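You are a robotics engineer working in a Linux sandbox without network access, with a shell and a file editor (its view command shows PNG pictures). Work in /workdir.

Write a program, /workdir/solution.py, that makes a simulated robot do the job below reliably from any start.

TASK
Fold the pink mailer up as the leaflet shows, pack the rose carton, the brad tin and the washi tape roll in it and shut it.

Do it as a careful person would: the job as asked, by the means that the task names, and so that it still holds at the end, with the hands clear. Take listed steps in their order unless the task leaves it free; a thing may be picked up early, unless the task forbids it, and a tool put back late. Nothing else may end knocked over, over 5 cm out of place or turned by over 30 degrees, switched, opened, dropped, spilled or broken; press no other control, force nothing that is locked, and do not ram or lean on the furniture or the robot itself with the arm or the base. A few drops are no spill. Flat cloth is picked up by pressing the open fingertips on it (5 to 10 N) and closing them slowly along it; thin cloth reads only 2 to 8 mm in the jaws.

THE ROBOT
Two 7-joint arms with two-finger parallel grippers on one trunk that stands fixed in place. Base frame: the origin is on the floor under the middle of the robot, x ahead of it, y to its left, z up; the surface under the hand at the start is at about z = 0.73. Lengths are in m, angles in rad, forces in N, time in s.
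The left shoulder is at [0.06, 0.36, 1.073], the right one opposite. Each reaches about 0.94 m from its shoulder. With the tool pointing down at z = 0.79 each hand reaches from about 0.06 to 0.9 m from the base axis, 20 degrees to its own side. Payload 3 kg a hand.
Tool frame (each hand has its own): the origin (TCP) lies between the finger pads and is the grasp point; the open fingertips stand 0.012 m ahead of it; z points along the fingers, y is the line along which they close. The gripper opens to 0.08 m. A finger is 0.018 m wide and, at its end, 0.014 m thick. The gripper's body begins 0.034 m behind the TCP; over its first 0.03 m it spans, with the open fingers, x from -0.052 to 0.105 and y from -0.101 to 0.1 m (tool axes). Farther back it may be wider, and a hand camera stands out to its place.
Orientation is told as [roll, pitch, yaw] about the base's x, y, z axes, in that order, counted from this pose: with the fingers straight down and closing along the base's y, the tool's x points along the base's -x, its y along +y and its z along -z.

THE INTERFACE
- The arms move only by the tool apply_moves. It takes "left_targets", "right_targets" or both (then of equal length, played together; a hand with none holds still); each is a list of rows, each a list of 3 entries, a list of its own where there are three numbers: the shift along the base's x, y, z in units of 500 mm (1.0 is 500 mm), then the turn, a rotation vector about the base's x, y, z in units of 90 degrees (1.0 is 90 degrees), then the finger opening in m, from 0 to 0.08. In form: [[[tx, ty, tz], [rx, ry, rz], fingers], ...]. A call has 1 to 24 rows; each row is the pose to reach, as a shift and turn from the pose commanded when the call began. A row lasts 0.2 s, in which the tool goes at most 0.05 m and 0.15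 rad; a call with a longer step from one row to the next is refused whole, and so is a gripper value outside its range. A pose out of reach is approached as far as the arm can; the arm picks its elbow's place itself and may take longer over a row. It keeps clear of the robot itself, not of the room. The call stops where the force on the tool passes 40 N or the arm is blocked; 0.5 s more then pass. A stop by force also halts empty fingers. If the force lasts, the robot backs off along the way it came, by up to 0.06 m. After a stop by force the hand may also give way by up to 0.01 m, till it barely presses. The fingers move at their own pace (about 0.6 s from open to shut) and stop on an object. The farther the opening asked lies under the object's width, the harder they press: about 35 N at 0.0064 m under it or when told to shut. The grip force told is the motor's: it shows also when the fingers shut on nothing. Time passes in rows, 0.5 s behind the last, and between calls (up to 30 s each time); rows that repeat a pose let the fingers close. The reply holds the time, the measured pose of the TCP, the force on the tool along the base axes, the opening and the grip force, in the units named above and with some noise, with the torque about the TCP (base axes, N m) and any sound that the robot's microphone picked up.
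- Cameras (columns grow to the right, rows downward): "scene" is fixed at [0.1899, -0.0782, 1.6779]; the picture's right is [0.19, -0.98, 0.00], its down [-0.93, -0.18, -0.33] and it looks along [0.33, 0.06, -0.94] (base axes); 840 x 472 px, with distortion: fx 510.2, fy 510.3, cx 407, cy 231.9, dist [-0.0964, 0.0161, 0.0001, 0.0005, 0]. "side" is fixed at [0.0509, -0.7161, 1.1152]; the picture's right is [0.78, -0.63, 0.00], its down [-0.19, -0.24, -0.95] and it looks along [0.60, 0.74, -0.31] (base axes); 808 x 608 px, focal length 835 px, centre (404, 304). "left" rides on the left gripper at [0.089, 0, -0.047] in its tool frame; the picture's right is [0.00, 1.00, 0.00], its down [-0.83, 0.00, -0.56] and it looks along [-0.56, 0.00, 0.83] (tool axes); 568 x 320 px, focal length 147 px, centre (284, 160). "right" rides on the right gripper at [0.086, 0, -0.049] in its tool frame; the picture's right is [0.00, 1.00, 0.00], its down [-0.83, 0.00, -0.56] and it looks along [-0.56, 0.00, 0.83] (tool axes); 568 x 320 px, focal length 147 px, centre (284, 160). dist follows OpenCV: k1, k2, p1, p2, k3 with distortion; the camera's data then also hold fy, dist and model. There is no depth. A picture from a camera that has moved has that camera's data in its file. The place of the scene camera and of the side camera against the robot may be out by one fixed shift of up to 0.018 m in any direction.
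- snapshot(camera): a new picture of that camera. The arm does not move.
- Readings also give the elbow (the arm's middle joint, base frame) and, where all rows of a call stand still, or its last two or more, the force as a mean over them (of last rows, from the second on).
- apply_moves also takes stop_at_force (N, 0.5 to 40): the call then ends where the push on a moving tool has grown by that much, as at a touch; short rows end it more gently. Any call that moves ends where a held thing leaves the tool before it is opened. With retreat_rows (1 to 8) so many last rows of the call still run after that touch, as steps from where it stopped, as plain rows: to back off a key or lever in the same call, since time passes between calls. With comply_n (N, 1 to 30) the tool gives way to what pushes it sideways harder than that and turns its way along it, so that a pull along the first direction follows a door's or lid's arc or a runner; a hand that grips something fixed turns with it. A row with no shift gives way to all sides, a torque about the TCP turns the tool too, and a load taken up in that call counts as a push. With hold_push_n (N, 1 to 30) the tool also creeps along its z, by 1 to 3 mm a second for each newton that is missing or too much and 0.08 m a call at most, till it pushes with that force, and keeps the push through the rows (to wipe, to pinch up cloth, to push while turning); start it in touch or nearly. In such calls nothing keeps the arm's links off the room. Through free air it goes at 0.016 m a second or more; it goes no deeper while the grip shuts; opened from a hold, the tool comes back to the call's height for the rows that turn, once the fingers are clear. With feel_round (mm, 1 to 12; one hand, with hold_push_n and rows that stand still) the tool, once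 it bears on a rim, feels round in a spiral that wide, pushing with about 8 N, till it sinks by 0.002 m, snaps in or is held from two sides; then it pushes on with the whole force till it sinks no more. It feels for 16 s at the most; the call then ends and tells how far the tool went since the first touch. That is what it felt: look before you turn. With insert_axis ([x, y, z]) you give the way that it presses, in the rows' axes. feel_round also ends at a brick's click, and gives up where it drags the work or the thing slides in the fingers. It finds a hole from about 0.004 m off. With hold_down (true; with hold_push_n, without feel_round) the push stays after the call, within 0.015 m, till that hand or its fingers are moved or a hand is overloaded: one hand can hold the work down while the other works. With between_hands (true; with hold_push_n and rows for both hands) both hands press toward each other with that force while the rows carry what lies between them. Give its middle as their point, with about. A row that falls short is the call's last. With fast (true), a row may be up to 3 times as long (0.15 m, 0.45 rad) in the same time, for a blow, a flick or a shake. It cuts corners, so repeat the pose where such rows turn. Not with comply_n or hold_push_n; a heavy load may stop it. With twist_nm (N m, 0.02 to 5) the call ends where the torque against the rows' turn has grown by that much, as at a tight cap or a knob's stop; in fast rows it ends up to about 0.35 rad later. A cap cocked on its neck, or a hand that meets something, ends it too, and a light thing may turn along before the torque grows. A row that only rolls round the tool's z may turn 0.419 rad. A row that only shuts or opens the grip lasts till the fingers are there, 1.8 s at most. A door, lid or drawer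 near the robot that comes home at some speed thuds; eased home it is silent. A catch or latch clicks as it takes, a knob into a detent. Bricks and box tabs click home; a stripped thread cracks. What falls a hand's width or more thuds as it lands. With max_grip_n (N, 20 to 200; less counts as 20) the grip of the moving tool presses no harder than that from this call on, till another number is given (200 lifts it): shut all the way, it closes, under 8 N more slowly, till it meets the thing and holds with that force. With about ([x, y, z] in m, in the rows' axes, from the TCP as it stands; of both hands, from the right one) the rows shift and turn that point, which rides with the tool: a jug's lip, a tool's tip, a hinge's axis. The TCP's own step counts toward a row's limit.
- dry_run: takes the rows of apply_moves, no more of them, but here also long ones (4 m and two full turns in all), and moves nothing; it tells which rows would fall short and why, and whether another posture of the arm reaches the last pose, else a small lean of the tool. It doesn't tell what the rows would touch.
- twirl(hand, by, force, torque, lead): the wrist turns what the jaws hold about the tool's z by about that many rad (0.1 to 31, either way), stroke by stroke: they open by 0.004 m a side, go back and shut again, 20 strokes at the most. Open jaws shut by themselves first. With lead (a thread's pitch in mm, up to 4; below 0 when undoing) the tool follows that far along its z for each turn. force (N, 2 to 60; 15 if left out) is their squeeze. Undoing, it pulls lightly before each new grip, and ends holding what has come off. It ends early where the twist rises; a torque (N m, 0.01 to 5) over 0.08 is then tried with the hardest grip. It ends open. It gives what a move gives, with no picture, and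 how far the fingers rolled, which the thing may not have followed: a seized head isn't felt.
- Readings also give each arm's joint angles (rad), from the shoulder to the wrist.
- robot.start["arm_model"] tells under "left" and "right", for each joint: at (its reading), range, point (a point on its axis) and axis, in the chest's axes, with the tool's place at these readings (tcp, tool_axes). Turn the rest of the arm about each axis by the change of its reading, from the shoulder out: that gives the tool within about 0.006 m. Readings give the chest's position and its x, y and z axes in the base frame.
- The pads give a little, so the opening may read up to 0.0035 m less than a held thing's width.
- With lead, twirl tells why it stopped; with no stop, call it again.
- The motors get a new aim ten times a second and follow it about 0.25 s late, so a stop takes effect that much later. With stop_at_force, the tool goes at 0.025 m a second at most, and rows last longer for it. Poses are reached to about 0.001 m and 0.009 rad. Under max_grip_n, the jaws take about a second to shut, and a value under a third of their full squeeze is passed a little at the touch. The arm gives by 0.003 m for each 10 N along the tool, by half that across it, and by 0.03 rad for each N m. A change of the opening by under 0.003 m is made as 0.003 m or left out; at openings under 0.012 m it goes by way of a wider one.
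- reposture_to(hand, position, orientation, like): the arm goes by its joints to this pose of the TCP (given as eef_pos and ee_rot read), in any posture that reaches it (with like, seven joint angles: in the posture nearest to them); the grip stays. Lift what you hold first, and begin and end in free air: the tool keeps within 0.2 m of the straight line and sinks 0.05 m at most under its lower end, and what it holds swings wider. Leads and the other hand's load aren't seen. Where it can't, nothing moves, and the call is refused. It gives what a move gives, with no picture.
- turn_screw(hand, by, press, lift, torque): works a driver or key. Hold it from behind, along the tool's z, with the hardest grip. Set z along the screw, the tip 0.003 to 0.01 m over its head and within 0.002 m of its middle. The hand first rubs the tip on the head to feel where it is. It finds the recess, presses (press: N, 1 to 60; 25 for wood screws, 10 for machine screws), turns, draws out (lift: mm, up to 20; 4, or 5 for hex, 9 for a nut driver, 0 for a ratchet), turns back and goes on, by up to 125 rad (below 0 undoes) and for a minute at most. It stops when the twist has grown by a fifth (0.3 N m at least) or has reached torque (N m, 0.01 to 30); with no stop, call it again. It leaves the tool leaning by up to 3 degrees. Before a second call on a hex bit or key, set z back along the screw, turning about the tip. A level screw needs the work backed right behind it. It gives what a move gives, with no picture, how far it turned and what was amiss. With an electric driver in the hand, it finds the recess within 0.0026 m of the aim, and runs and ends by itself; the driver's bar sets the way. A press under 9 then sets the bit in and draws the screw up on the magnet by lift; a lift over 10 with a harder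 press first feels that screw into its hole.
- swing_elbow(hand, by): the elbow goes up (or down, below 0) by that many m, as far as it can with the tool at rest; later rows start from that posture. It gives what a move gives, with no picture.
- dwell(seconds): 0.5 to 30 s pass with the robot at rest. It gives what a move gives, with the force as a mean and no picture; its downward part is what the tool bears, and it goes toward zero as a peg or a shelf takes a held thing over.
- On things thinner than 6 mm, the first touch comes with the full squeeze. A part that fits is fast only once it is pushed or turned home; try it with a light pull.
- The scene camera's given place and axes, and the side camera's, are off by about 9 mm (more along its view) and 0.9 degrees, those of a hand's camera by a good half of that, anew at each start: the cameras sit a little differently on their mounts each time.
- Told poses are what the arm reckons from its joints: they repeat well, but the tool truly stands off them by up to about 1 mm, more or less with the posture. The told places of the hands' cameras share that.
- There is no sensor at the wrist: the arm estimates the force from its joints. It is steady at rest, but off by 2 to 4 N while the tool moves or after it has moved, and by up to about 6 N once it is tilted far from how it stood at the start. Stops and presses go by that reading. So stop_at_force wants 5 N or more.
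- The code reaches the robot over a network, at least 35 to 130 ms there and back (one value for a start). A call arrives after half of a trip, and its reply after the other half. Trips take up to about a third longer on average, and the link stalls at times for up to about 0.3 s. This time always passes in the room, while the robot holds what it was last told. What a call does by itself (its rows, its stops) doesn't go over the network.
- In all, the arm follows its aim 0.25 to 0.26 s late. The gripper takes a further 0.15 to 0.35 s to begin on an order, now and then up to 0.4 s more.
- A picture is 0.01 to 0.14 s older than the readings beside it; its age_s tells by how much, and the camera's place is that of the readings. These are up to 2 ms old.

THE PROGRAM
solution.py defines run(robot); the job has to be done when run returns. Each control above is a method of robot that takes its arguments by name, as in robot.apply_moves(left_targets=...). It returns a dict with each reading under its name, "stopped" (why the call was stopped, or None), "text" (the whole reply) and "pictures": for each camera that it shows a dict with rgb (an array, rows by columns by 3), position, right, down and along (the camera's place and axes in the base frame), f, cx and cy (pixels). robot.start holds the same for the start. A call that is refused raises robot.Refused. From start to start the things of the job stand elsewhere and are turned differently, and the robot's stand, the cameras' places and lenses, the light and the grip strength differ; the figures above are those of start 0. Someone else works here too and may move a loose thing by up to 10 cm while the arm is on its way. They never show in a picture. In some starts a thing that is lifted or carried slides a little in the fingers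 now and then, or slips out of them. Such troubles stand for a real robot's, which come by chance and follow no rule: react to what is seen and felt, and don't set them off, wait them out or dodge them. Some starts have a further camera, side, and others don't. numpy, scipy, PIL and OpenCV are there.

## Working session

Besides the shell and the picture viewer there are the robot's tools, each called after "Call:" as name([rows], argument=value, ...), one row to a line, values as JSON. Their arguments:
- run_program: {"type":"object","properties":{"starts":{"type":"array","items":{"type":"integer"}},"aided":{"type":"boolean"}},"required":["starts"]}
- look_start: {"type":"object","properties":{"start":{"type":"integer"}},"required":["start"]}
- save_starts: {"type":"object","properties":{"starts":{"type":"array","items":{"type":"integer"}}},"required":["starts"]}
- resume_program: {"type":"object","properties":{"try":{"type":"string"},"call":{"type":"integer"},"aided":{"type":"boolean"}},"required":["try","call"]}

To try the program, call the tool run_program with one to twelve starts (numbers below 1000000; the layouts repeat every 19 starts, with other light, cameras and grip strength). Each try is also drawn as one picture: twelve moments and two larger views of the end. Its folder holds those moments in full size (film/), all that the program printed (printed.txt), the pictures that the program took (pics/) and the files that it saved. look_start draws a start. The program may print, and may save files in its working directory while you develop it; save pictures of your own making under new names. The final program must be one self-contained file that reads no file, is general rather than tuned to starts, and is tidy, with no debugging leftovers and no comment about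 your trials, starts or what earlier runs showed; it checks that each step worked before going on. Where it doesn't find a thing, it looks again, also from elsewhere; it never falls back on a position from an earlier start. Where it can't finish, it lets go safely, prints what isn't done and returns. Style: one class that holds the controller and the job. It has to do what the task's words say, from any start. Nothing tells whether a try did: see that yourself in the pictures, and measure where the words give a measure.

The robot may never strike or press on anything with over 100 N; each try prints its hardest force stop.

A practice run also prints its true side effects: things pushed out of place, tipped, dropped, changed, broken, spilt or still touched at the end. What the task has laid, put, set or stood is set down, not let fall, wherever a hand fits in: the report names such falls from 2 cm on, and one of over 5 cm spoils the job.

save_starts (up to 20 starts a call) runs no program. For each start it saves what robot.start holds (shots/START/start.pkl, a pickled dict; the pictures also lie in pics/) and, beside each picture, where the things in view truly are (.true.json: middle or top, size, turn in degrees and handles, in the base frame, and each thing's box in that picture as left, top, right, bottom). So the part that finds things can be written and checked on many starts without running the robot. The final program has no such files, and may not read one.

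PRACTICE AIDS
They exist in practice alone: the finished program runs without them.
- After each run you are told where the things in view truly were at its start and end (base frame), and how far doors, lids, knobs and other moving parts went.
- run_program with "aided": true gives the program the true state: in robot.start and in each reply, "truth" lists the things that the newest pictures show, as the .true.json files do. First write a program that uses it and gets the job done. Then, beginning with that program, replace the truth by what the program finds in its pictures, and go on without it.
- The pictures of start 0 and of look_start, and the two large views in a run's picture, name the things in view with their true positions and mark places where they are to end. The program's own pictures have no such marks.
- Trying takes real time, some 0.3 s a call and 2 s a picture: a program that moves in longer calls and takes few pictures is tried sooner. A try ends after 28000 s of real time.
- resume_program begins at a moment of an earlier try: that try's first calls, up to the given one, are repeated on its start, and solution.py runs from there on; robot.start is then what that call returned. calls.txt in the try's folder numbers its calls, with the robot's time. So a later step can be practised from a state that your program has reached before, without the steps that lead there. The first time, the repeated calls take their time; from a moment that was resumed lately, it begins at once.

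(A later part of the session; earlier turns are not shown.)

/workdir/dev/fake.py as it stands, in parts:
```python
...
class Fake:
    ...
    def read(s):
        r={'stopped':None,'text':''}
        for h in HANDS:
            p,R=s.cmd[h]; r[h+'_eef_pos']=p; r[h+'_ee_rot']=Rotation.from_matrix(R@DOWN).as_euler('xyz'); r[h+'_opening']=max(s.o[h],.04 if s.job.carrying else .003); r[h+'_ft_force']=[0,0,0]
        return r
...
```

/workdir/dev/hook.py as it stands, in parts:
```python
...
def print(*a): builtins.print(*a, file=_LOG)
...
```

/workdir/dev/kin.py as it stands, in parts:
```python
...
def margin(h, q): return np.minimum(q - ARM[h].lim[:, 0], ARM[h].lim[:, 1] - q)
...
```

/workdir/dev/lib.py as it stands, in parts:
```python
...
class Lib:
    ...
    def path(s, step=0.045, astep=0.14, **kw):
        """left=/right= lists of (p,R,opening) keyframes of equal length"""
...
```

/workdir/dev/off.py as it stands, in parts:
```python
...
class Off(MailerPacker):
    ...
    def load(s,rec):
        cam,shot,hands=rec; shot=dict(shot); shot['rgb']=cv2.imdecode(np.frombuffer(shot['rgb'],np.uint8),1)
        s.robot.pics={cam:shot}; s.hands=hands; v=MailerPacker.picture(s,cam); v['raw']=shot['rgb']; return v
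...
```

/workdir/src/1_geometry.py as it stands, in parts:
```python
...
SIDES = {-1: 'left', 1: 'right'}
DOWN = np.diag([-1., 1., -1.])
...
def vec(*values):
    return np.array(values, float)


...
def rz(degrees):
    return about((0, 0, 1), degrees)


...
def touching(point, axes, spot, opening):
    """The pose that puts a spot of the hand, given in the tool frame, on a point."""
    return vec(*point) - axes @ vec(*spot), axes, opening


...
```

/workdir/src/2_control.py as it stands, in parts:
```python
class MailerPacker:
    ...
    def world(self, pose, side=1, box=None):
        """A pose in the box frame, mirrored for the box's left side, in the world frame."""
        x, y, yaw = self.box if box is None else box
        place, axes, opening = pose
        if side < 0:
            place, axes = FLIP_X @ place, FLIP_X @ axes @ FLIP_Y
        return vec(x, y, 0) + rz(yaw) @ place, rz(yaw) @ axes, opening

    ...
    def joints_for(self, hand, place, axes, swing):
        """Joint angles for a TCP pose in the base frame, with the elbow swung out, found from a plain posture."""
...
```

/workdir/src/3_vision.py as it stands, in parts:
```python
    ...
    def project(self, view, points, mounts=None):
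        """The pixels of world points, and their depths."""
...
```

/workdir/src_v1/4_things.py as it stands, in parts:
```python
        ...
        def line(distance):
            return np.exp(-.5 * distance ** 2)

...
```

```bash
cd /workdir && sed -n '/^def side(/,/^def /p' dev/stages.py | cut -c1-260; cut -c1-170 runs/033*/printed.txt | sed -n 7,31p; sed -n '/roll the right wall in/,/roll the left/p' runs/062_start3/log.txt | sed 's/  */ /g' | cut -c1-150 | tail -12; sed -n 336,362p runs/062_start3/calls.txt | tr '\n' ';'
```

```text
A248 [88.3, 81.5, 79.1, 85.7, 89.2, 89.2, 89.3] [0.494, -0.059, 0.731] -90.0 [-0.  1.  2.] [ 2.  3. 15.] 0.024 0.7598
   STOP stopped in row 10 (right hand): the held thing left the tool; the commanded pose is now the measured one
A270 [89.7, 77.4, 102.9, 85.6, 89.3, 89.2, 89.5] [0.494, -0.059, 0.732] -90.0 [ 2.  2. -0.] [ 1.  0. 14.] 0.0096 0.7602
       ['heard: click']
down8 [89.6, 81.2, 99.2, 86.1, 89.3, 89.2, 89.4] [0.494, -0.06, 0.731] -90.0 [0. 3. 4.] [ 1.  0. 13.] 0.0096 0.7533
down12 [89.6, 83.6, 96.8, 86.1, 89.3, 89.2, 89.4] [0.494, -0.06, 0.731] -90.0 [-0.  2. 12.] [ 1.  1. 13.] 0.0096 0.7529
down14 [89.5, 90.3, 90.0, 86.1, 89.3, 89.2, 89.4] [0.494, -0.06, 0.731] -90.0 [-2.  0. 17.] [ 1.  1. 13.] 0.0096 0.7521
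down16 [89.5, 90.5, 89.8, 86.1, 89.3, 89.2, 89.4] [0.494, -0.06, 0.731] -90.0 [-3. -1. 21.] [ 1.  1. 13.] 0.0096 0.7521
up [89.5, 89.6, 89.6, 86.3, 89.4, 89.2, 89.4] [0.494, -0.06, 0.731] -90.0 [-1.  2. -1.] [ 1.  2. 14.] 0.0295 0.9102
alone [89.4, 89.6, 89.6, 87.0, 89.2, 89.2, 89.4] [0.495, -0.061, 0.731] -90.0 [ 1. -1.  0.] [ 6. -1. -1.] 0.0295 0.9097
post right [-1.21  0.99  1.27  2.62 -1.28  0.46 -0.46] [-1.2   0.96  1.26  2.63 -1.25  0.42 -0.47] err 0.0005  t=374
post left [-0.98  0.67  1.15  2.56 -0.67  0.3   0.71] [-0.97  0.65  1.14  2.57 -0.61  0.28  0.66] err 0.0004  t=381
B60 [72.1, 2.3, 1.7, 87.7, 89.1, 87.3, 87.8] [0.494, -0.061, 0.732] -90.0 [ 2.  0. -1.] [-0. -2. 10.] 0.0516 0.8118
B90 [90.4, 80.3, 10.6, 87.9, 88.5, 90.0, 90.0] [0.495, -0.061, 0.732] -90.0 [ 0.  3. -0.] [-0. -1. 10.] 0.0518 0.7821
180 [90.4, 79.7, 8.1, 88.0, 88.4, 89.8, 89.8] [0.495, -0.061, 0.732] -90.0 [1. 2. 1.] [-0. -2. 10.] 0.0581 0.7822
   STOP stopped in row 18 (left hand): the held thing left the tool; the commanded pose is now the measured one
A248 [90.3, 98.9, 58.5, 88.0, 88.4, 89.8, 89.8] [0.495, -0.061, 0.731] -90.0 [-0.  1.  2.] [-1.  1.  0.] 0.024 0.7617
   STOP stopped in row 11 (left hand): the held thing left the tool; the commanded pose is now the measured one
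   STOP stopped in row 1 (left hand): the held thing left the tool; the commanded pose is now the measured one
A270 [89.7, 76.4, 103.9, 88.1, 88.4, 89.8, 89.5] [0.494, -0.061, 0.732] -90.0 [-0.  0.  1.] [0. 1. 0.] 0.0096 0.761
down8 [90.4, 78.9, 101.5, 88.1, 88.5, 89.8, 89.8] [0.494, -0.061, 0.732] -90.0 [-5.  5. 21.] [1. 1. 0.] 0.0094 0.7606
       ['heard: click']
down12 [90.4, 79.9, 100.5, 88.4, 88.5, 89.8, 89.8] [0.494, -0.062, 0.732] -90.0 [-6.  6. 30.] [2. 0. 0.] 0.0094 0.7604
up [89.5, 83.1, 96.1, 89.0, 88.7, 89.8, 89.4] [0.494, -0.061, 0.732] -90.0 [ 2. -0. -1.] [ 0. -2.  0.] 0.0305 0.9092
end t=417 {'left outer wall': 89.5, 'left wall top': 83.1, 'left inner wall': 96.1, 'right outer wall': 89.4, 'right wall top': 89.6, 'right inner wall': 89.6, 'back wall
== #302 t=457 roll the right wall in
 #306 t=458 carry 0.1s q=0.79 [ 495. -176. -92.] tilt 1 moved [ 0.7 2.7 -0.6] err [-0.2 -2.9 1. ] | | 
 peek roll_side_in:1035 #313 [ 0.2 2.9 -1. ] 0 fro 86 LFear 86 LBear 82 Lout 41 RFear 93 RBear 104 Rout 91 Rtop 68 Rinn 24 [-0. 3. 9.] [-0. -4. 4.]
 peek roll_side_in:1036 #317 [ 0.2 2.9 -1. ] 0 fro 87 bac 70 LFear 86 LBear 82 Lout 41 RFear 90 RBear 103 Rout 90 Rtop 69 Rinn 20 [0. 4. 9.] [-2. -1. 
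 #324 t=476 square_walls 0.1s q=0.75 [ 494. -174. -90.] moved [-0.8 4.9 1. ] err [ 1.1 -1.6 0.2] | fro 80 bac 70 | RFear 89+7 RBear 100-5
 peek square_walls:999 #335 [-0.1 0.6 -1.2] 0 fro 93 LFear 88 LBear 88 Lout 41 RFear 89 RBear 89 Rout 89 Rtop 72 Rinn 18 [-2. 1. 16.] [-1. -1. 1.]
 #336 force [18. 2.] [roll_side_in:1041 square_walls:1001]
 #338 STOP stopped in row 10 (right hand): the held thing left the tool; the commanded pose is now the measured one [roll_side_in:1043]
 peek roll_side_in:1043 #342 [-0.1 0.6 -1.2] 0 fro 92 LFear 92 LBear 91 Lout 41 RFear 90 RBear 90 Rout 90 Rtop 69 Rinn 111 [ 0. 2. 15.] [-0. 3. -0.]
 #348 heard: click
 #365 t=527 roll_side_in 0.1s q=0.88 [ 495. -175. -91.] moved [-0.1 0.6 -1.2] err [-0.6 -0.1 0.5] | | LBear 86-5
== #365 t=527 roll the left wall in
336 492.6 s apply_moves;337 496.3 s apply_moves;338 499.5 s apply_moves;339 502.6 s apply_moves;340 502.7 s snapshot;341 502.8 s snapshot;342 502.9 s snapshot;343 503.7 s apply_moves;344 504.5 s apply_moves;345 505.3 s apply_moves;346 506.1 s apply_moves;347 506.9 s apply_moves;348 507.7 s apply_moves;349 508.5 s apply_moves;350 510.4 s apply_moves;351 511.2 s apply_moves;352 512.1 s apply_moves;353 513.3 s apply_moves;354 514.5 s apply_moves;355 515.8 s apply_moves;356 517.7 s apply_moves;357 519.0 s apply_moves;358 520.4 s reposture_to;359 521.7 s apply_moves;360 522.6 s apply_moves;361 525.6 s reposture_to;362 527.2 s apply_moves;
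```

```bash
cd /workdir && cat > /tmp/z.py <<'E'
import sys; sys.path.insert(0,'/workdir/dev')
exec(open('/workdir/dev/off.py').read())
outs=[]
for f in ['runs/062_start3/look_0342.pkl']+sorted(glob.glob('runs/062_start0/look_00[23]*.pkl'))[:3]+sorted(glob.glob('runs/062_start0/look_024*.pkl')):
    try: d=pickle.load(open(f,'rb'))
    except Exception as e: continue
    j=Off(); j.mounts=d['mounts']; j.box=d['after'][0]
    for rec in d['shots'][:2]:
        v=j.load(rec); ims=[]
        for sx in (-1,1):
            X,Y=np.meshgrid(np.arange(56,96,.25)*sx,np.arange(-20,20,.25))
            P=np.dstack([X,Y,np.full(X.shape,3.)])@rz(j.box[2]).T+vec(*j.box[:2],0)
            px,dep=j.project(v,P); im=cv2.remap(v['raw'],px[...,0].astype('f4'),px[...,1].astype('f4'),cv2.INTER_CUBIC)[...,::-1].copy()
            for x in (70,75,80,85): cv2.line(im,(int((x-56)*4),0),(int((x-56)*4),12),(0,255,255),1)
            ims.append(im)
        outs.append(np.vstack(ims))
cv2.imwrite('v/a.png',np.hstack(outs))
E
python3 /tmp/z.py
```

```text
(no output)
```

View /workdir/v/a.png

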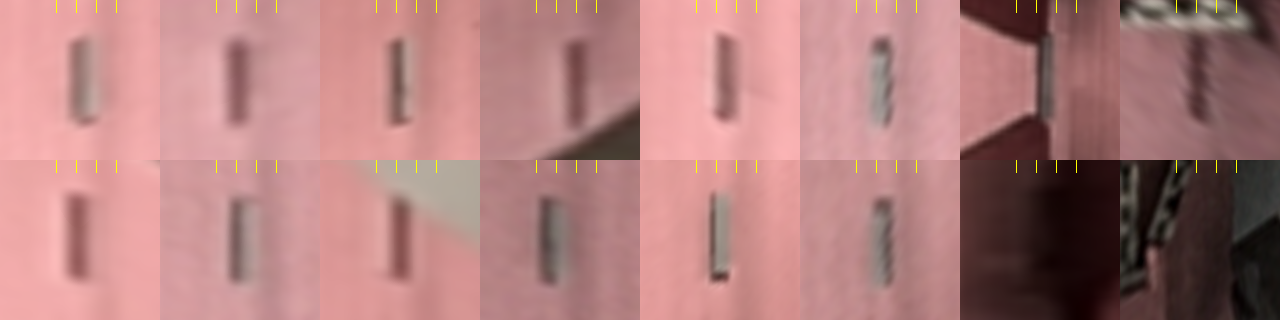

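```bash
cd /workdir && cat dev/kin.py | head -60; cat > /tmp/k.py <<'E'
import sys; sys.path.insert(0,'/workdir/dev')
exec(open('/workdir/dev/off.py').read())
import kin
np.set_printoptions(precision=2)
j=Off(); print(np.array(j.arms['left']['range']).T, np.array(j.arms['right']['range']).T)
for box in [(371,-12,-91),(426,-82,-173),(398,-49,-141),(475,-205,-180)]:
    j.box=vec(*box)
    for side,hand in SIDES.items():
        for e in (-1,1):
            p=j.world(touching((164,e*93,150),rz(180)@DOWN,(0,0,12),0),side)
            q=j.joints_for(hand,p[0]/1000+vec(0,0,.73),p[1],40); m=kin.margin(hand,q)
            print(box,hand,e,p[0].round(),q,'j%d %.2f'%(m.argmin()+1,m.min()))
E
python3 /tmp/k.py; for s in 3 4 5; do sed -n '/raise the back wall/,/fold the right/p' runs/062_start$s/log.txt | sed 's/  */ /g' | grep "raise_back 0\|watch_lid" | cut -c1-140 | head -6; done
```

```text
import numpy as np, pickle
from scipy.spatial.transform import Rotation as Rot
R0 = np.diag([-1., 1., -1.])
def rod(a, t):
    K = np.array([[0, -a[2], a[1]], [a[2], 0, -a[0]], [-a[1], a[0], 0]]); return np.eye(3) + np.sin(t) * K + (1 - np.cos(t)) * K @ K
def rx(a): return rod((1, 0, 0), np.radians(a))
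def ry(a): return rod((0, 1, 0), np.radians(a))
def rz(a): return rod((0, 0, 1), np.radians(a))
class Arm:
    def __init__(s, m, chest=(0, 0, 1.0731)):
        s.at = np.array(m['at']); s.lim = np.array(m['range']); s.pt = np.array(m['point']) + chest; s.ax = np.array(m['axis']); s.ax /= np.linalg.norm(s.ax, axis=1)[:, None]
        s.tcp = np.array(m['tcp']) + chest; s.R = Rot.from_matrix(np.array(m['tool_axes']).T).as_matrix()
    def fk(s, q):
        R = np.eye(3); t = np.zeros(3); P = []; A = []
        for i in range(7):
            P.append(R @ s.pt[i] + t); A.append(R @ s.ax[i]); Q = rod(s.ax[i], q[i] - s.at[i]); t = t + R @ (s.pt[i] - Q @ s.pt[i]); R = R @ Q
        return R @ s.tcp + t, R @ s.R, np.array(P), np.array(A)
    def ik(s, p, R, q, it=30, lock3=None):
        q = q.copy()
        for _ in range(it):
            c, Q, P, A = s.fk(q); e = np.r_[p - c, .3 * Rot.from_matrix(R @ Q.T).as_rotvec()]
            if np.linalg.norm(e) < 2e-4: break
            J = np.vstack([np.cross(A, c - P).T, .3 * A.T])
            if lock3 is not None: J[:, 2] = 0; q[2] = lock3
            d = J.T @ np.linalg.solve(J @ J.T + 1e-4 * np.eye(6), e); q += d * min(1, .4 / np.abs(d).max())
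        return q, np.linalg.norm(e)
    def follow(s, q, p1, R1, n=8, **kw):
        p0, Q0, _, _ = s.fk(q); w = Rot.from_matrix(R1 @ Q0.T).as_rotvec()
        for k in range(1, n + 1): q, e = s.ik(p0 + (p1 - p0) * k / n, Rot.from_rotvec(w * k / n).as_matrix() @ Q0, q, **kw)
        return q, e
st = pickle.load(open('/workdir/shots/0/start.pkl', 'rb'))
ARM = {h: Arm(st['arm_model'][h]) for h in ('left', 'right')}
SH = {'left': np.array([.06, .36, 1.073]), 'right': np.array([.06, -.36, 1.073])}
def swivel(h, q):
    c, R, P, A = ARM[h].fk(q); u = P[5] - SH[h]; u /= np.linalg.norm(u); up = np.array([0, 0, 1.]) - u * u[2]; up /= np.linalg.norm(up)
    out = np.cross(up, u) * (1 if h == 'left' else -1); e = P[3] - SH[h]
    return np.degrees(np.arctan2(e @ out, e @ up))
def solve(h, p, R, sw, q=None):
    """IK with the elbow swung out by sw degrees"""
    a = ARM[h]
    if q is None:
        q = np.array([.1, .4, -.0, 2.2, 0, .6, 0.]); c, Q, _, _ = a.fk(q); w = Rot.from_matrix(R @ Q.T).as_rotvec()
        s0 = swivel(h, q)
        for k in range(1, 9): q, e = solve(h, c + (p - c) * k / 8, Rot.from_rotvec(w * k / 8).as_matrix() @ Q, s0 + (sw - s0) * min(1, k / 4), q)
        q[6] = (q[6] + 3.93) % (2 * np.pi) - 3.93
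        return q, e
    q = q.copy()
    for _ in range(25):
        c, Q, P, A = a.fk(q); s0 = swivel(h, q); e = np.r_[p - c, .3 * Rot.from_matrix(R @ Q.T).as_rotvec(), .003 * (sw - s0)]
        if np.linalg.norm(e) < 3e-4: break
        J = np.vstack([np.cross(A, c - P).T, .3 * A.T, [.003 * (swivel(h, q + 1e-4 * np.eye(7)[i]) - s0) / 1e-4 if i < 4 else 0 for i in range(7)]])
        d = J.T @ np.linalg.solve(J @ J.T + 1e-4 * np.eye(7), e); q += d * min(1, .3 / np.abs(d).max())
    return q, np.linalg.norm(e)
def margin(h, q): return np.minimum(q - ARM[h].lim[:, 0], ARM[h].lim[:, 1] - q)
def segd(a, b, c, d):
    t = np.linspace(0, 1, 12)[:, None]; P = a + (b - a) * t; u = d - c; s = np.clip((P - c) @ u / (u @ u + 1e-12), 0, 1)[:, None]; return np.linalg.norm(P - c - s * u, axis=1).min()
def caps(h, q):
    c, R, P, A = ARM[h].fk(np.array(q)); sg = -1 if h == 'left' else 1; W = P[5]; n = A[5] * sg; f = A[4] * sg; z = R[:, 2]; J = c - .208 * z
    return [(W + .085 * n, W + .06 * n - .22 * f, .05), (W, W + .04 * n, .055), (J - .02 * z, J + .07 * z, .05), (W, J, .05), (W - .22 * f, P[3], .065)]
def armgap(ql, qr): return min(segd(a, b, c, d) - r - s for a, b, r in caps('left', ql) for c, d, s in caps('right', qr))
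[[-2.86 -1.73 -2.86  0.1  -2.86 -0.58 -3.65]
 [ 2.86  1.73  2.86  3.04  2.86  3.12  2.08]] [[-2.86 -1.73 -2.86  0.1  -2.86 -0.58 -3.65]
 [ 2.86  1.73  2.86  3.04  2.86  3.12  2.08]]
(371, -12, -91) left -1 [281. 154. 162.] [-1.45  0.75  1.94  2.94 -1.03  0.84 -0.14] j4 0.09
(371, -12, -91) left 1 [467. 150. 162.] [-1.04  0.7   1.46  2.46 -0.98  0.88 -0.43] j4 0.57
(371, -12, -91) right -1 [ 275. -174.  162.] [-1.58  0.78  2.    3.   -1.02  0.84 -0.16] j4 0.04
(371, -12, -91) right 1 [ 461. -178.  162.] [-1.16  0.7   1.51  2.52 -0.99  0.87 -0.44] j4 0.52
(426, -82, -173) left -1 [577.  30. 162.] [-0.41  0.81  1.09  1.92 -0.87  0.99 -1.92] j2 0.92
(426, -82, -173) left 1 [ 600. -154.  162.] [ 0.22  1.03  0.85  1.26 -0.77  1.18 -1.92] j2 0.70
(426, -82, -173) right -1 [252. -10. 162.] [-0.68  0.7   1.63  2.64 -1.02  0.85  1.66] j4 0.39
(426, -82, -173) right 1 [ 275. -194.  162.] [-1.71  0.8   2.05  3.04 -1.02  0.85  1.2 ] j4 -0.01
(398, -49, -141) left -1 [467. 126. 162.] [-0.95  0.7   1.43  2.43 -0.98  0.88 -1.27] j4 0.61
(398, -49, -141) left 1 [584. -18. 162.] [-0.24  0.85  1.03  1.78 -0.85  1.03 -1.34] j2 0.88
(398, -49, -141) right -1 [212. -80. 162.] [-1.04  0.74  1.88  2.89 -1.03  0.84  1.1 ] j4 0.14
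(398, -49, -141) right 1 [ 329. -224.  162.] [-1.74  0.76  1.94  2.95 -1.03  0.84  0.48] j4 0.09
(475, -205, -180) left -1 [ 639. -112.  162.] [ 0.15  1.03  0.85  1.25 -0.77  1.18 -2.12] j2 0.70
(475, -205, -180) left 1 [ 639. -298.  162.] [ 1.16  1.25  5.    0.58 -5.03  1.32 -2.5 ] j5 -2.17
(475, -205, -180) right -1 [ 311. -112.  162.] [-1.18  0.71  1.77  2.79 -1.03  0.84  1.49] j4 0.25
(475, -205, -180) right 1 [ 311. -298.  162.] [-2.19  0.83  2.09  3.08 -1.01  0.86  0.88] j4 -0.05
 #90 t=137 raise_back 0.1s q=0.92 [ 475. -156. -180.] moved [ 0.4 -0.2 0.3] err [-1.1 -1.1 -0.3] | | 
 #106 t=164 watch_lid 0.1s q=0.86 [ 475. -156. -180.] moved [1.1 1.1 0.3] err [-0.1 -2.8 -0.4] | bac 0 | 
 #126 t=182 raise_back 0.1s q=0.92 [ 475. -156. -180.] moved [ 0.3 -0.5 0.2] err [-1.2 -1. -0.3] | | 
 #157 t=221 raise_back 0.1s q=0.93 [ 475. -156. -180.] moved [ 0.1 -0.4 0.2] err [-1.1 -1. -0.2] | | 
 #173 t=249 watch_lid 0.2s q=0.81 [ 475. -156. -180.] moved [1.1 1. 0.2] err [-1. -3.2 -0.5] | bac 31 | 
 #193 t=289 raise_back 0.2s q=0.91 [ 472. -161. -178.] moved [-3. -5. 2.] err [-1.2 0.1 0.3] | bac 78 lid -37 | 
 #98 t=131 raise_back 0.1s q=0.92 [ 521. -207. -178.] moved [0. 0.9 0.2] err [-0.5 -1.8 -0.2] | | 
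 #115 t=157 watch_lid 0.1s q=0.93 [ 521. -207. -178.] moved [0.5 1.8 0.2] err [-0.5 -1.5 -0.2] | bac -0 | 
 #135 t=174 raise_back 0.1s q=0.92 [ 521. -206. -178.] moved [0.5 1.2 0.2] err [-0.7 -2.2 -0.2] | | 
 #153 t=200 watch_lid 0.2s q=0.92 [ 521. -207. -178.] moved [0.7 1.2 0.2] err [-0.3 -1.4 -0.2] | bac 0 | 
 #173 t=217 raise_back 0.1s q=0.92 [ 521. -205. -178.] moved [0.5 1.4 0.2] err [-0.4 -2.3 -0.2] | | 
 #189 t=242 watch_lid 0.2s q=0.93 [ 521. -206. -178.] moved [0.4 1.3 0.2] err [-0.1 -1.7 -0.3] | bac -0 | 
 #112 t=174 raise_back 0.1s q=0.91 [ 475. -60. -180.] moved [ 0.9 -0.1 0.3] err [-1.2 -1.1 -0.4] | | 
 #128 t=200 watch_lid 0.1s q=0.90 [ 475. -60. -180.] moved [1.2 1.1 0.4] err [-0.8 -2.8 -0.5] | bac -0 | 
 #137 t=217 watch_lid 0.2s q=0.86 [ 475. -60. -180.] moved [0.8 2.8 0.5] err [-2.2 -2.9 -0.7] | bac 30 | bac 30+15
 #157 t=259 raise_back 0.2s q=0.93 [ 471. -64. -178.] moved [-4. -4. 2.] err [-1.1 0.6 -0.2] | bac 81 lid -40 | 
```

```bash
cd /workdir; wc -l src/*.py; cat src/1_geometry.py src/2_control.py
```

```text
  149 src/1_geometry.py
  164 src/2_control.py
  341 src/3_vision.py
   49 src/4_things.py
  362 src/5_fold.py
  167 src/6_shut.py
   70 src/7_run.py
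 1302 total
"""Fold the pink mailer as its leaflet shows, pack three things in it and shut it.

Lengths are in mm and angles in degrees. The world frame is the robot's base frame with z = 0 on the table.
The box frame has its origin under the middle of the mailer's floor, X to its right and Y toward its lid.
A pose is a tuple of the TCP's place, the tool's axes and the opening of the jaws.
"""
import re

import cv2
import numpy as np
from scipy.spatial.transform import Rotation

TABLE_HEIGHT = 0.73
HANDS = ('left', 'right')
SIDES = {-1: 'left', 1: 'right'}
DOWN = np.diag([-1., 1., -1.])
FLIP_X, FLIP_Y = np.diag([-1., 1., 1.]), np.diag([1., -1., 1.])
interp = np.interp


def vec(*values):
    return np.array(values, float)


def sin(degrees):
    return np.sin(np.radians(degrees))


def cos(degrees):
    return np.cos(np.radians(degrees))


def about(axis, degrees):
    cross = np.array([[0, -axis[2], axis[1]], [axis[2], 0, -axis[0]], [-axis[1], axis[0], 0]])
    return np.eye(3) + sin(degrees) * cross + (1 - cos(degrees)) * cross @ cross


def rx(degrees):
    return about((1, 0, 0), degrees)


def ry(degrees):
    return about((0, 1, 0), degrees)


def rz(degrees):
    return about((0, 0, 1), degrees)


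def turn_between(start, end):
    """The rotation vector, in rad, from one orientation to another."""
    return Rotation.from_matrix(end @ start.T).as_rotvec()


def wrap(degrees, period=360):
    return (degrees + period / 2) % period - period / 2


def sweep(start, end, step):
    """Evenly spaced values after start, up to end."""
    return list(np.linspace(start, end, int(abs(end - start) / step) + 2)[1:])


def touching(point, axes, spot, opening):
    """The pose that puts a spot of the hand, given in the tool frame, on a point."""
    return vec(*point) - axes @ vec(*spot), axes, opening


def shifted(pose, x=0., y=0., z=0.):
    return pose[0] + vec(x, y, z), pose[1], pose[2]


def drawn_back(pose, distance):
    return pose[0] - distance * pose[1][:, 2], pose[1], pose[2]


def settling(pose, depth):
    """Poses that come down to a surface ever more slowly, and end so far under it."""
    return [shifted(pose, z=height) for height in [40, 22, 12, 7, 4] + sweep(4, -depth, .8)]


def jaws(pose, *openings):
    """The same pose with each of these openings."""
    return [(pose[0], pose[1], opening) for opening in openings]


def cut_pattern():
    """Each panel of the flat blank: its parent, a point on its crease, the way it extends, and its outline."""
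    def flip(outline, x, y=1):
        return [(a * x, b * y) for a, b in outline]

    ear = [(80, 54), (126.3, 54.5), (126.3, 86), (102, 101.8), (80, 101.8)]
    wing = [(72, 108), (85, 112), (97, 120), (107, 132), (115, 150), (115, 181.5), (72, 198)]
    tuck = [(68, 204), (68, 232), (62, 244), (50, 250)]
    inner = [(143, 48), (194, 46), (194, 8), (197, 8)]
    panels = {
        'floor': (None, None, None, [(-83.2, -51.5), (83.2, -51.5), (83.2, 51.5), (-83.2, 51.5)]),
        'front': ('floor', (0, -51.5), (0, -1), [(-80, -51.5), (-80, -104), (80, -104), (80, -51.5)]),
        'back': ('floor', (0, 51.5), (0, 1), [(-80, 51.5), (-80, 104.4), (80, 104.4), (80, 51.5)]),
        'lid': ('back', (0, 104.4), (0, 1), [(-72, 104.4), (-72, 204), (72, 204), (72, 104.4)]),
        'tuck': ('lid', (0, 204), (0, 1), tuck + flip(tuck, -1)[::-1]),
    }
    for side, name in SIDES.items():
        for part, parent, crease, outline in (
                ('front ear', 'front', 80, flip(ear, 1, -1)),
                ('back ear', 'back', 80, ear),
                ('wing', 'lid', 72, wing),
                ('outer', 'floor', 83.2, [(83.2, -52), (136.2, -52), (136.2, 52), (83.2, 52)]),
                ('top', f'{name} outer', 136.2, [(136.2, -50), (143, -49), (143, 49), (136.2, 50)]),
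                ('inner', f'{name} top', 143, inner + flip(inner, 1, -1)[::-1])):
            panels[f'{name} {part}'] = (parent, (side * crease, 0), (side, 0), flip(outline, side))
    return panels


PANELS = cut_pattern()
CARD = 3.
SIDE_CHAIN = (53, 6.8, 51)
LID_CHAIN = (53, 99.6, 46)
THINGS = {'rose carton': (54, 40, 21), 'brad tin': (44, 44, 20), 'washi tape roll': (44, 44, 20)}


def panel_frames(folds):
    """For each panel, the rotation and shift that take it from the flat blank to these fold angles."""
    frames = {'floor': (np.eye(3), np.zeros(3))}
    for name, (parent, crease, way, _) in PANELS.items():
        if parent:
            turn, pivot = about((way[1], -way[0], 0), folds.get(name, 0)), vec(*crease, CARD / 2)
            axes, shift = frames[parent]
            frames[name] = (axes @ turn, shift + axes @ (pivot - turn @ pivot))
    return frames


def on_panel(name, folds, point):
    axes, shift = panel_frames(folds)[name]
    return axes @ vec(*point) + shift


def chain_end(lengths, angles, tilt=90, below=0., squeeze=0.):
    """Where a fingertip bears on the end of a chain of panels, as (outward, up) from the chain's first crease.

    The finger leans by tilt; its tip lies so far below the card's end and presses into it by squeeze."""
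    point, heading = vec(0, CARD / 2), 0
    for length, angle in zip(lengths, angles):
        heading += angle
        point = point + length * vec(cos(heading), sin(heading))
    along, finger = vec(cos(heading), sin(heading)), max(heading, 90 - tilt)
    return point + CARD / 2 * vec(along[1], -along[0]) - below * vec(cos(finger), sin(finger)) - squeeze * along


class MailerPacker:
    """Drives both arms, keeps track of the mailer in the cameras, and does the job step by step."""

    def __init__(self, robot):
        self.robot = robot
        self.reading = robot.start
        self.arms = robot.start['arm_model']
        self.chest = vec(*robot.start['chest position'])
        self.aim = {hand: self.measured(hand) for hand in HANDS}
        self.mounts = {camera: np.zeros(6) for camera in HANDS + ('scene',)}
        self.box = None
        self.folds = {name: 0. for name in PANELS if name != 'floor'}
        self.holder = None
        self.grip_box = None
        self.grip_angle = None
        self.pressing = None
        self.clicked = False
        self.locked = set()
        self.obstacles = None
        self.board = None
        self.contents = {}
        self.pattern, self.rim = self.sample_pattern()

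    # ------------------------------------------------------------------ arm control

    def measured(self, hand):
        place = (vec(*self.reading[f'{hand}_eef_pos']) - vec(0, 0, TABLE_HEIGHT)) * 1000
        axes = Rotation.from_euler('xyz', self.reading[f'{hand}_ee_rot']).as_matrix() @ DOWN
        return place, axes, self.reading[f'{hand}_opening'] * 1000

    def force(self, hand):
        return vec(*self.reading[f'{hand}_ft_force'])

    def relax(self, *hands):
        """Note that these hands are now told to stay where they are."""
        for hand in hands:
            self.aim[hand] = self.measured(hand)[:2] + self.aim[hand][2:]

    def world(self, pose, side=1, box=None):
        """A pose in the box frame, mirrored for the box's left side, in the world frame."""
        x, y, yaw = self.box if box is None else box
        place, axes, opening = pose
        if side < 0:
            place, axes = FLIP_X @ place, FLIP_X @ axes @ FLIP_Y
        return vec(x, y, 0) + rz(yaw) @ place, rz(yaw) @ axes, opening

    def plan_rows(self, paths, step, turn_step):
        """Cut the hands' paths into rows that are short enough."""
        rows, last = [], {hand: self.aim[hand] for hand in paths}
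        for poses in zip(*paths.values()):
            goal = dict(zip(paths, poses))
            turns = {hand: turn_between(last[hand][1], goal[hand][1]) for hand in paths}
            count = max(int(max(np.linalg.norm(goal[hand][0] - last[hand][0]) / step,
                                np.degrees(np.linalg.norm(turns[hand])) / turn_step)) + 1 for hand in paths)
            for share in np.arange(1, count + 1) / count:
                rows.append({hand: (last[hand][0] + share * (goal[hand][0] - last[hand][0]),
                                    Rotation.from_rotvec(share * turns[hand]).as_matrix() @ last[hand][1],
                                    goal[hand][2]) for hand in paths})
            last = goal
        return rows

    def move(self, paths, step=45, turn_step=8, leeway=16, **options):
        """Take one or both hands through lists of world poses. Raises where an arm is stopped or falls short."""
        rows, resumed = self.plan_rows(paths, step, turn_step), 0
        while rows:
            batch = rows[:-(-len(rows) // -(-len(rows) // 24))]
            targets = {f'{hand}_targets': [
                [((row[hand][0] - self.aim[hand][0]) / 500).tolist(),
                 (turn_between(self.aim[hand][1], row[hand][1]) / (np.pi / 2)).tolist(),
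                 float(np.clip(row[hand][2], 0, 80)) / 1000] for row in batch] for hand in batch[0]}
            self.reading = self.robot.apply_moves(**targets, **options)
            self.aim.update(batch[-1])
            self.clicked |= 'click' in self.reading['text']
            stopped = self.reading['stopped']
            if not stopped:
                rows = rows[len(batch):]
                if any(np.linalg.norm(self.measured(hand)[0] - self.aim[hand][0]) > leeway for hand in batch[0]):
                    raise RuntimeError('an arm fell short of its aim')
                continue
            wanted = dict(self.aim)
            self.relax(*HANDS)
            resumed += 1
            if 'left the tool' not in stopped or resumed > 8:
                raise RuntimeError(stopped)
            # Card that slides out from between the pads ends a call, and takes the push off both hands.
            row = re.search(r'row (\d+)', stopped)
            rest = rows[int(row.group(1)) - 1 if row else len(batch) - 1:]
            hands = [hand for hand in HANDS if hand != self.pressing]
            rows = self.plan_rows({hand: [r.get(hand, wanted[hand]) for r in rest] for hand in hands}, step, turn_step)

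    def go(self, hand, poses, side=1, **options):
        """Take one hand through poses in the box frame."""
        self.move({hand: [self.world(pose, side) for pose in poses]}, **options)

    def lift(self, hand, height, **options):
        self.move({hand: [shifted(self.aim[hand], z=height)]}, **options)

    def press_down(self, hand, wanted, reach, step=1.):
        """Lower a hand in small steps till it reads this upward force. Tells whether it does."""
        for _ in range(int(reach / step)):
            if self.force(hand)[2] < wanted:
                self.lift(hand, -step)
        return self.force(hand)[2] >= wanted

    def arm_at(self, hand, joints):
        """The TCP, the tool's axes, and a point and the axis of each joint, at these joint angles."""
        model = self.arms[hand]
        turn, shift, points, axes = np.eye(3), self.chest.copy(), [], []
        for point, axis, angle in zip(np.array(model['point']), np.array(model['axis']), joints - model['at']):
            axis = axis / np.linalg.norm(axis)
            points.append(turn @ point + shift)
            axes.append(turn @ axis)
            joint = about(axis, np.degrees(angle))
            shift, turn = shift + turn @ (point - joint @ point), turn @ joint
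        tool = Rotation.from_matrix(np.transpose(model['tool_axes'])).as_matrix()
        return turn @ model['tcp'] + shift, turn @ tool, np.array(points), np.array(axes)

    def elbow_swing(self, hand, joints):
        """How far the elbow is swung outward from above the line from shoulder to wrist."""
        points = self.arm_at(hand, joints)[2]
        line = (points[5] - points[0]) / np.linalg.norm(points[5] - points[0])
        up = vec(0, 0, 1) - line * line[2]
        out = np.cross(up, line) * (1 if hand == 'left' else -1)
        return np.degrees(np.arctan2((points[3] - points[0]) @ out, (points[3] - points[0]) @ up))

    def joints_for(self, hand, place, axes, swing):
        """Joint angles for a TCP pose in the base frame, with the elbow swung out, found from a plain posture."""
        joints = vec(.1, .4, 0, 2.2, 0, .6, 0)
        first_place, first_axes = self.arm_at(hand, joints)[:2]
        first_swing, turn = self.elbow_swing(hand, joints), turn_between(first_axes, axes)
        for share in np.arange(1, 9) / 8:
            goal_place = first_place + share * (place - first_place)
            goal_axes = Rotation.from_rotvec(share * turn).as_matrix() @ first_axes
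            goal_swing = first_swing + min(1, 2 * share) * (swing - first_swing)
            for _ in range(25):
                tcp, tool, points, hinges = self.arm_at(hand, joints)
                now = self.elbow_swing(hand, joints)
                error = np.r_[goal_place - tcp, .3 * turn_between(tool, goal_axes), .003 * (goal_swing - now)]
                if np.linalg.norm(error) < (3e-4 if share == 1 else 5e-3):
                    break
                slope = [30 * (self.elbow_swing(hand, joints + 1e-4 * unit) - now) for unit in np.eye(7)[:4]]
                jacobian = np.vstack([np.cross(hinges, tcp - points).T, .3 * hinges.T, slope + [0, 0, 0]])
                change = jacobian.T @ np.linalg.solve(jacobian @ jacobian.T + 1e-4 * np.eye(7), error)
                joints = joints + change * min(1, .3 / np.abs(change).max())
        middle = np.mean(self.arms[hand]['range'][6])
        joints[6] = middle + wrap(joints[6] - middle, 2 * np.pi)
        return joints

    def swing_to(self, hand, pose, swing=45):
        """Go through free air to a world pose, with the elbow out so that the forearms keep apart."""
        place = pose[0] / 1000 + vec(0, 0, TABLE_HEIGHT)
        try:
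            self.reading = self.robot.reposture_to(
                hand=hand, position=place.tolist(),
                orientation=Rotation.from_matrix(pose[1] @ DOWN).as_euler('xyz').tolist(),
                like=self.joints_for(hand, place, pose[1], swing).tolist())
        except self.robot.Refused as refusal:
            raise RuntimeError(str(refusal)) from None
        self.relax(hand)
        if self.reading['stopped']:
            self.relax(*HANDS)
            raise RuntimeError(self.reading['stopped'])
        self.move({hand: [pose]})
```

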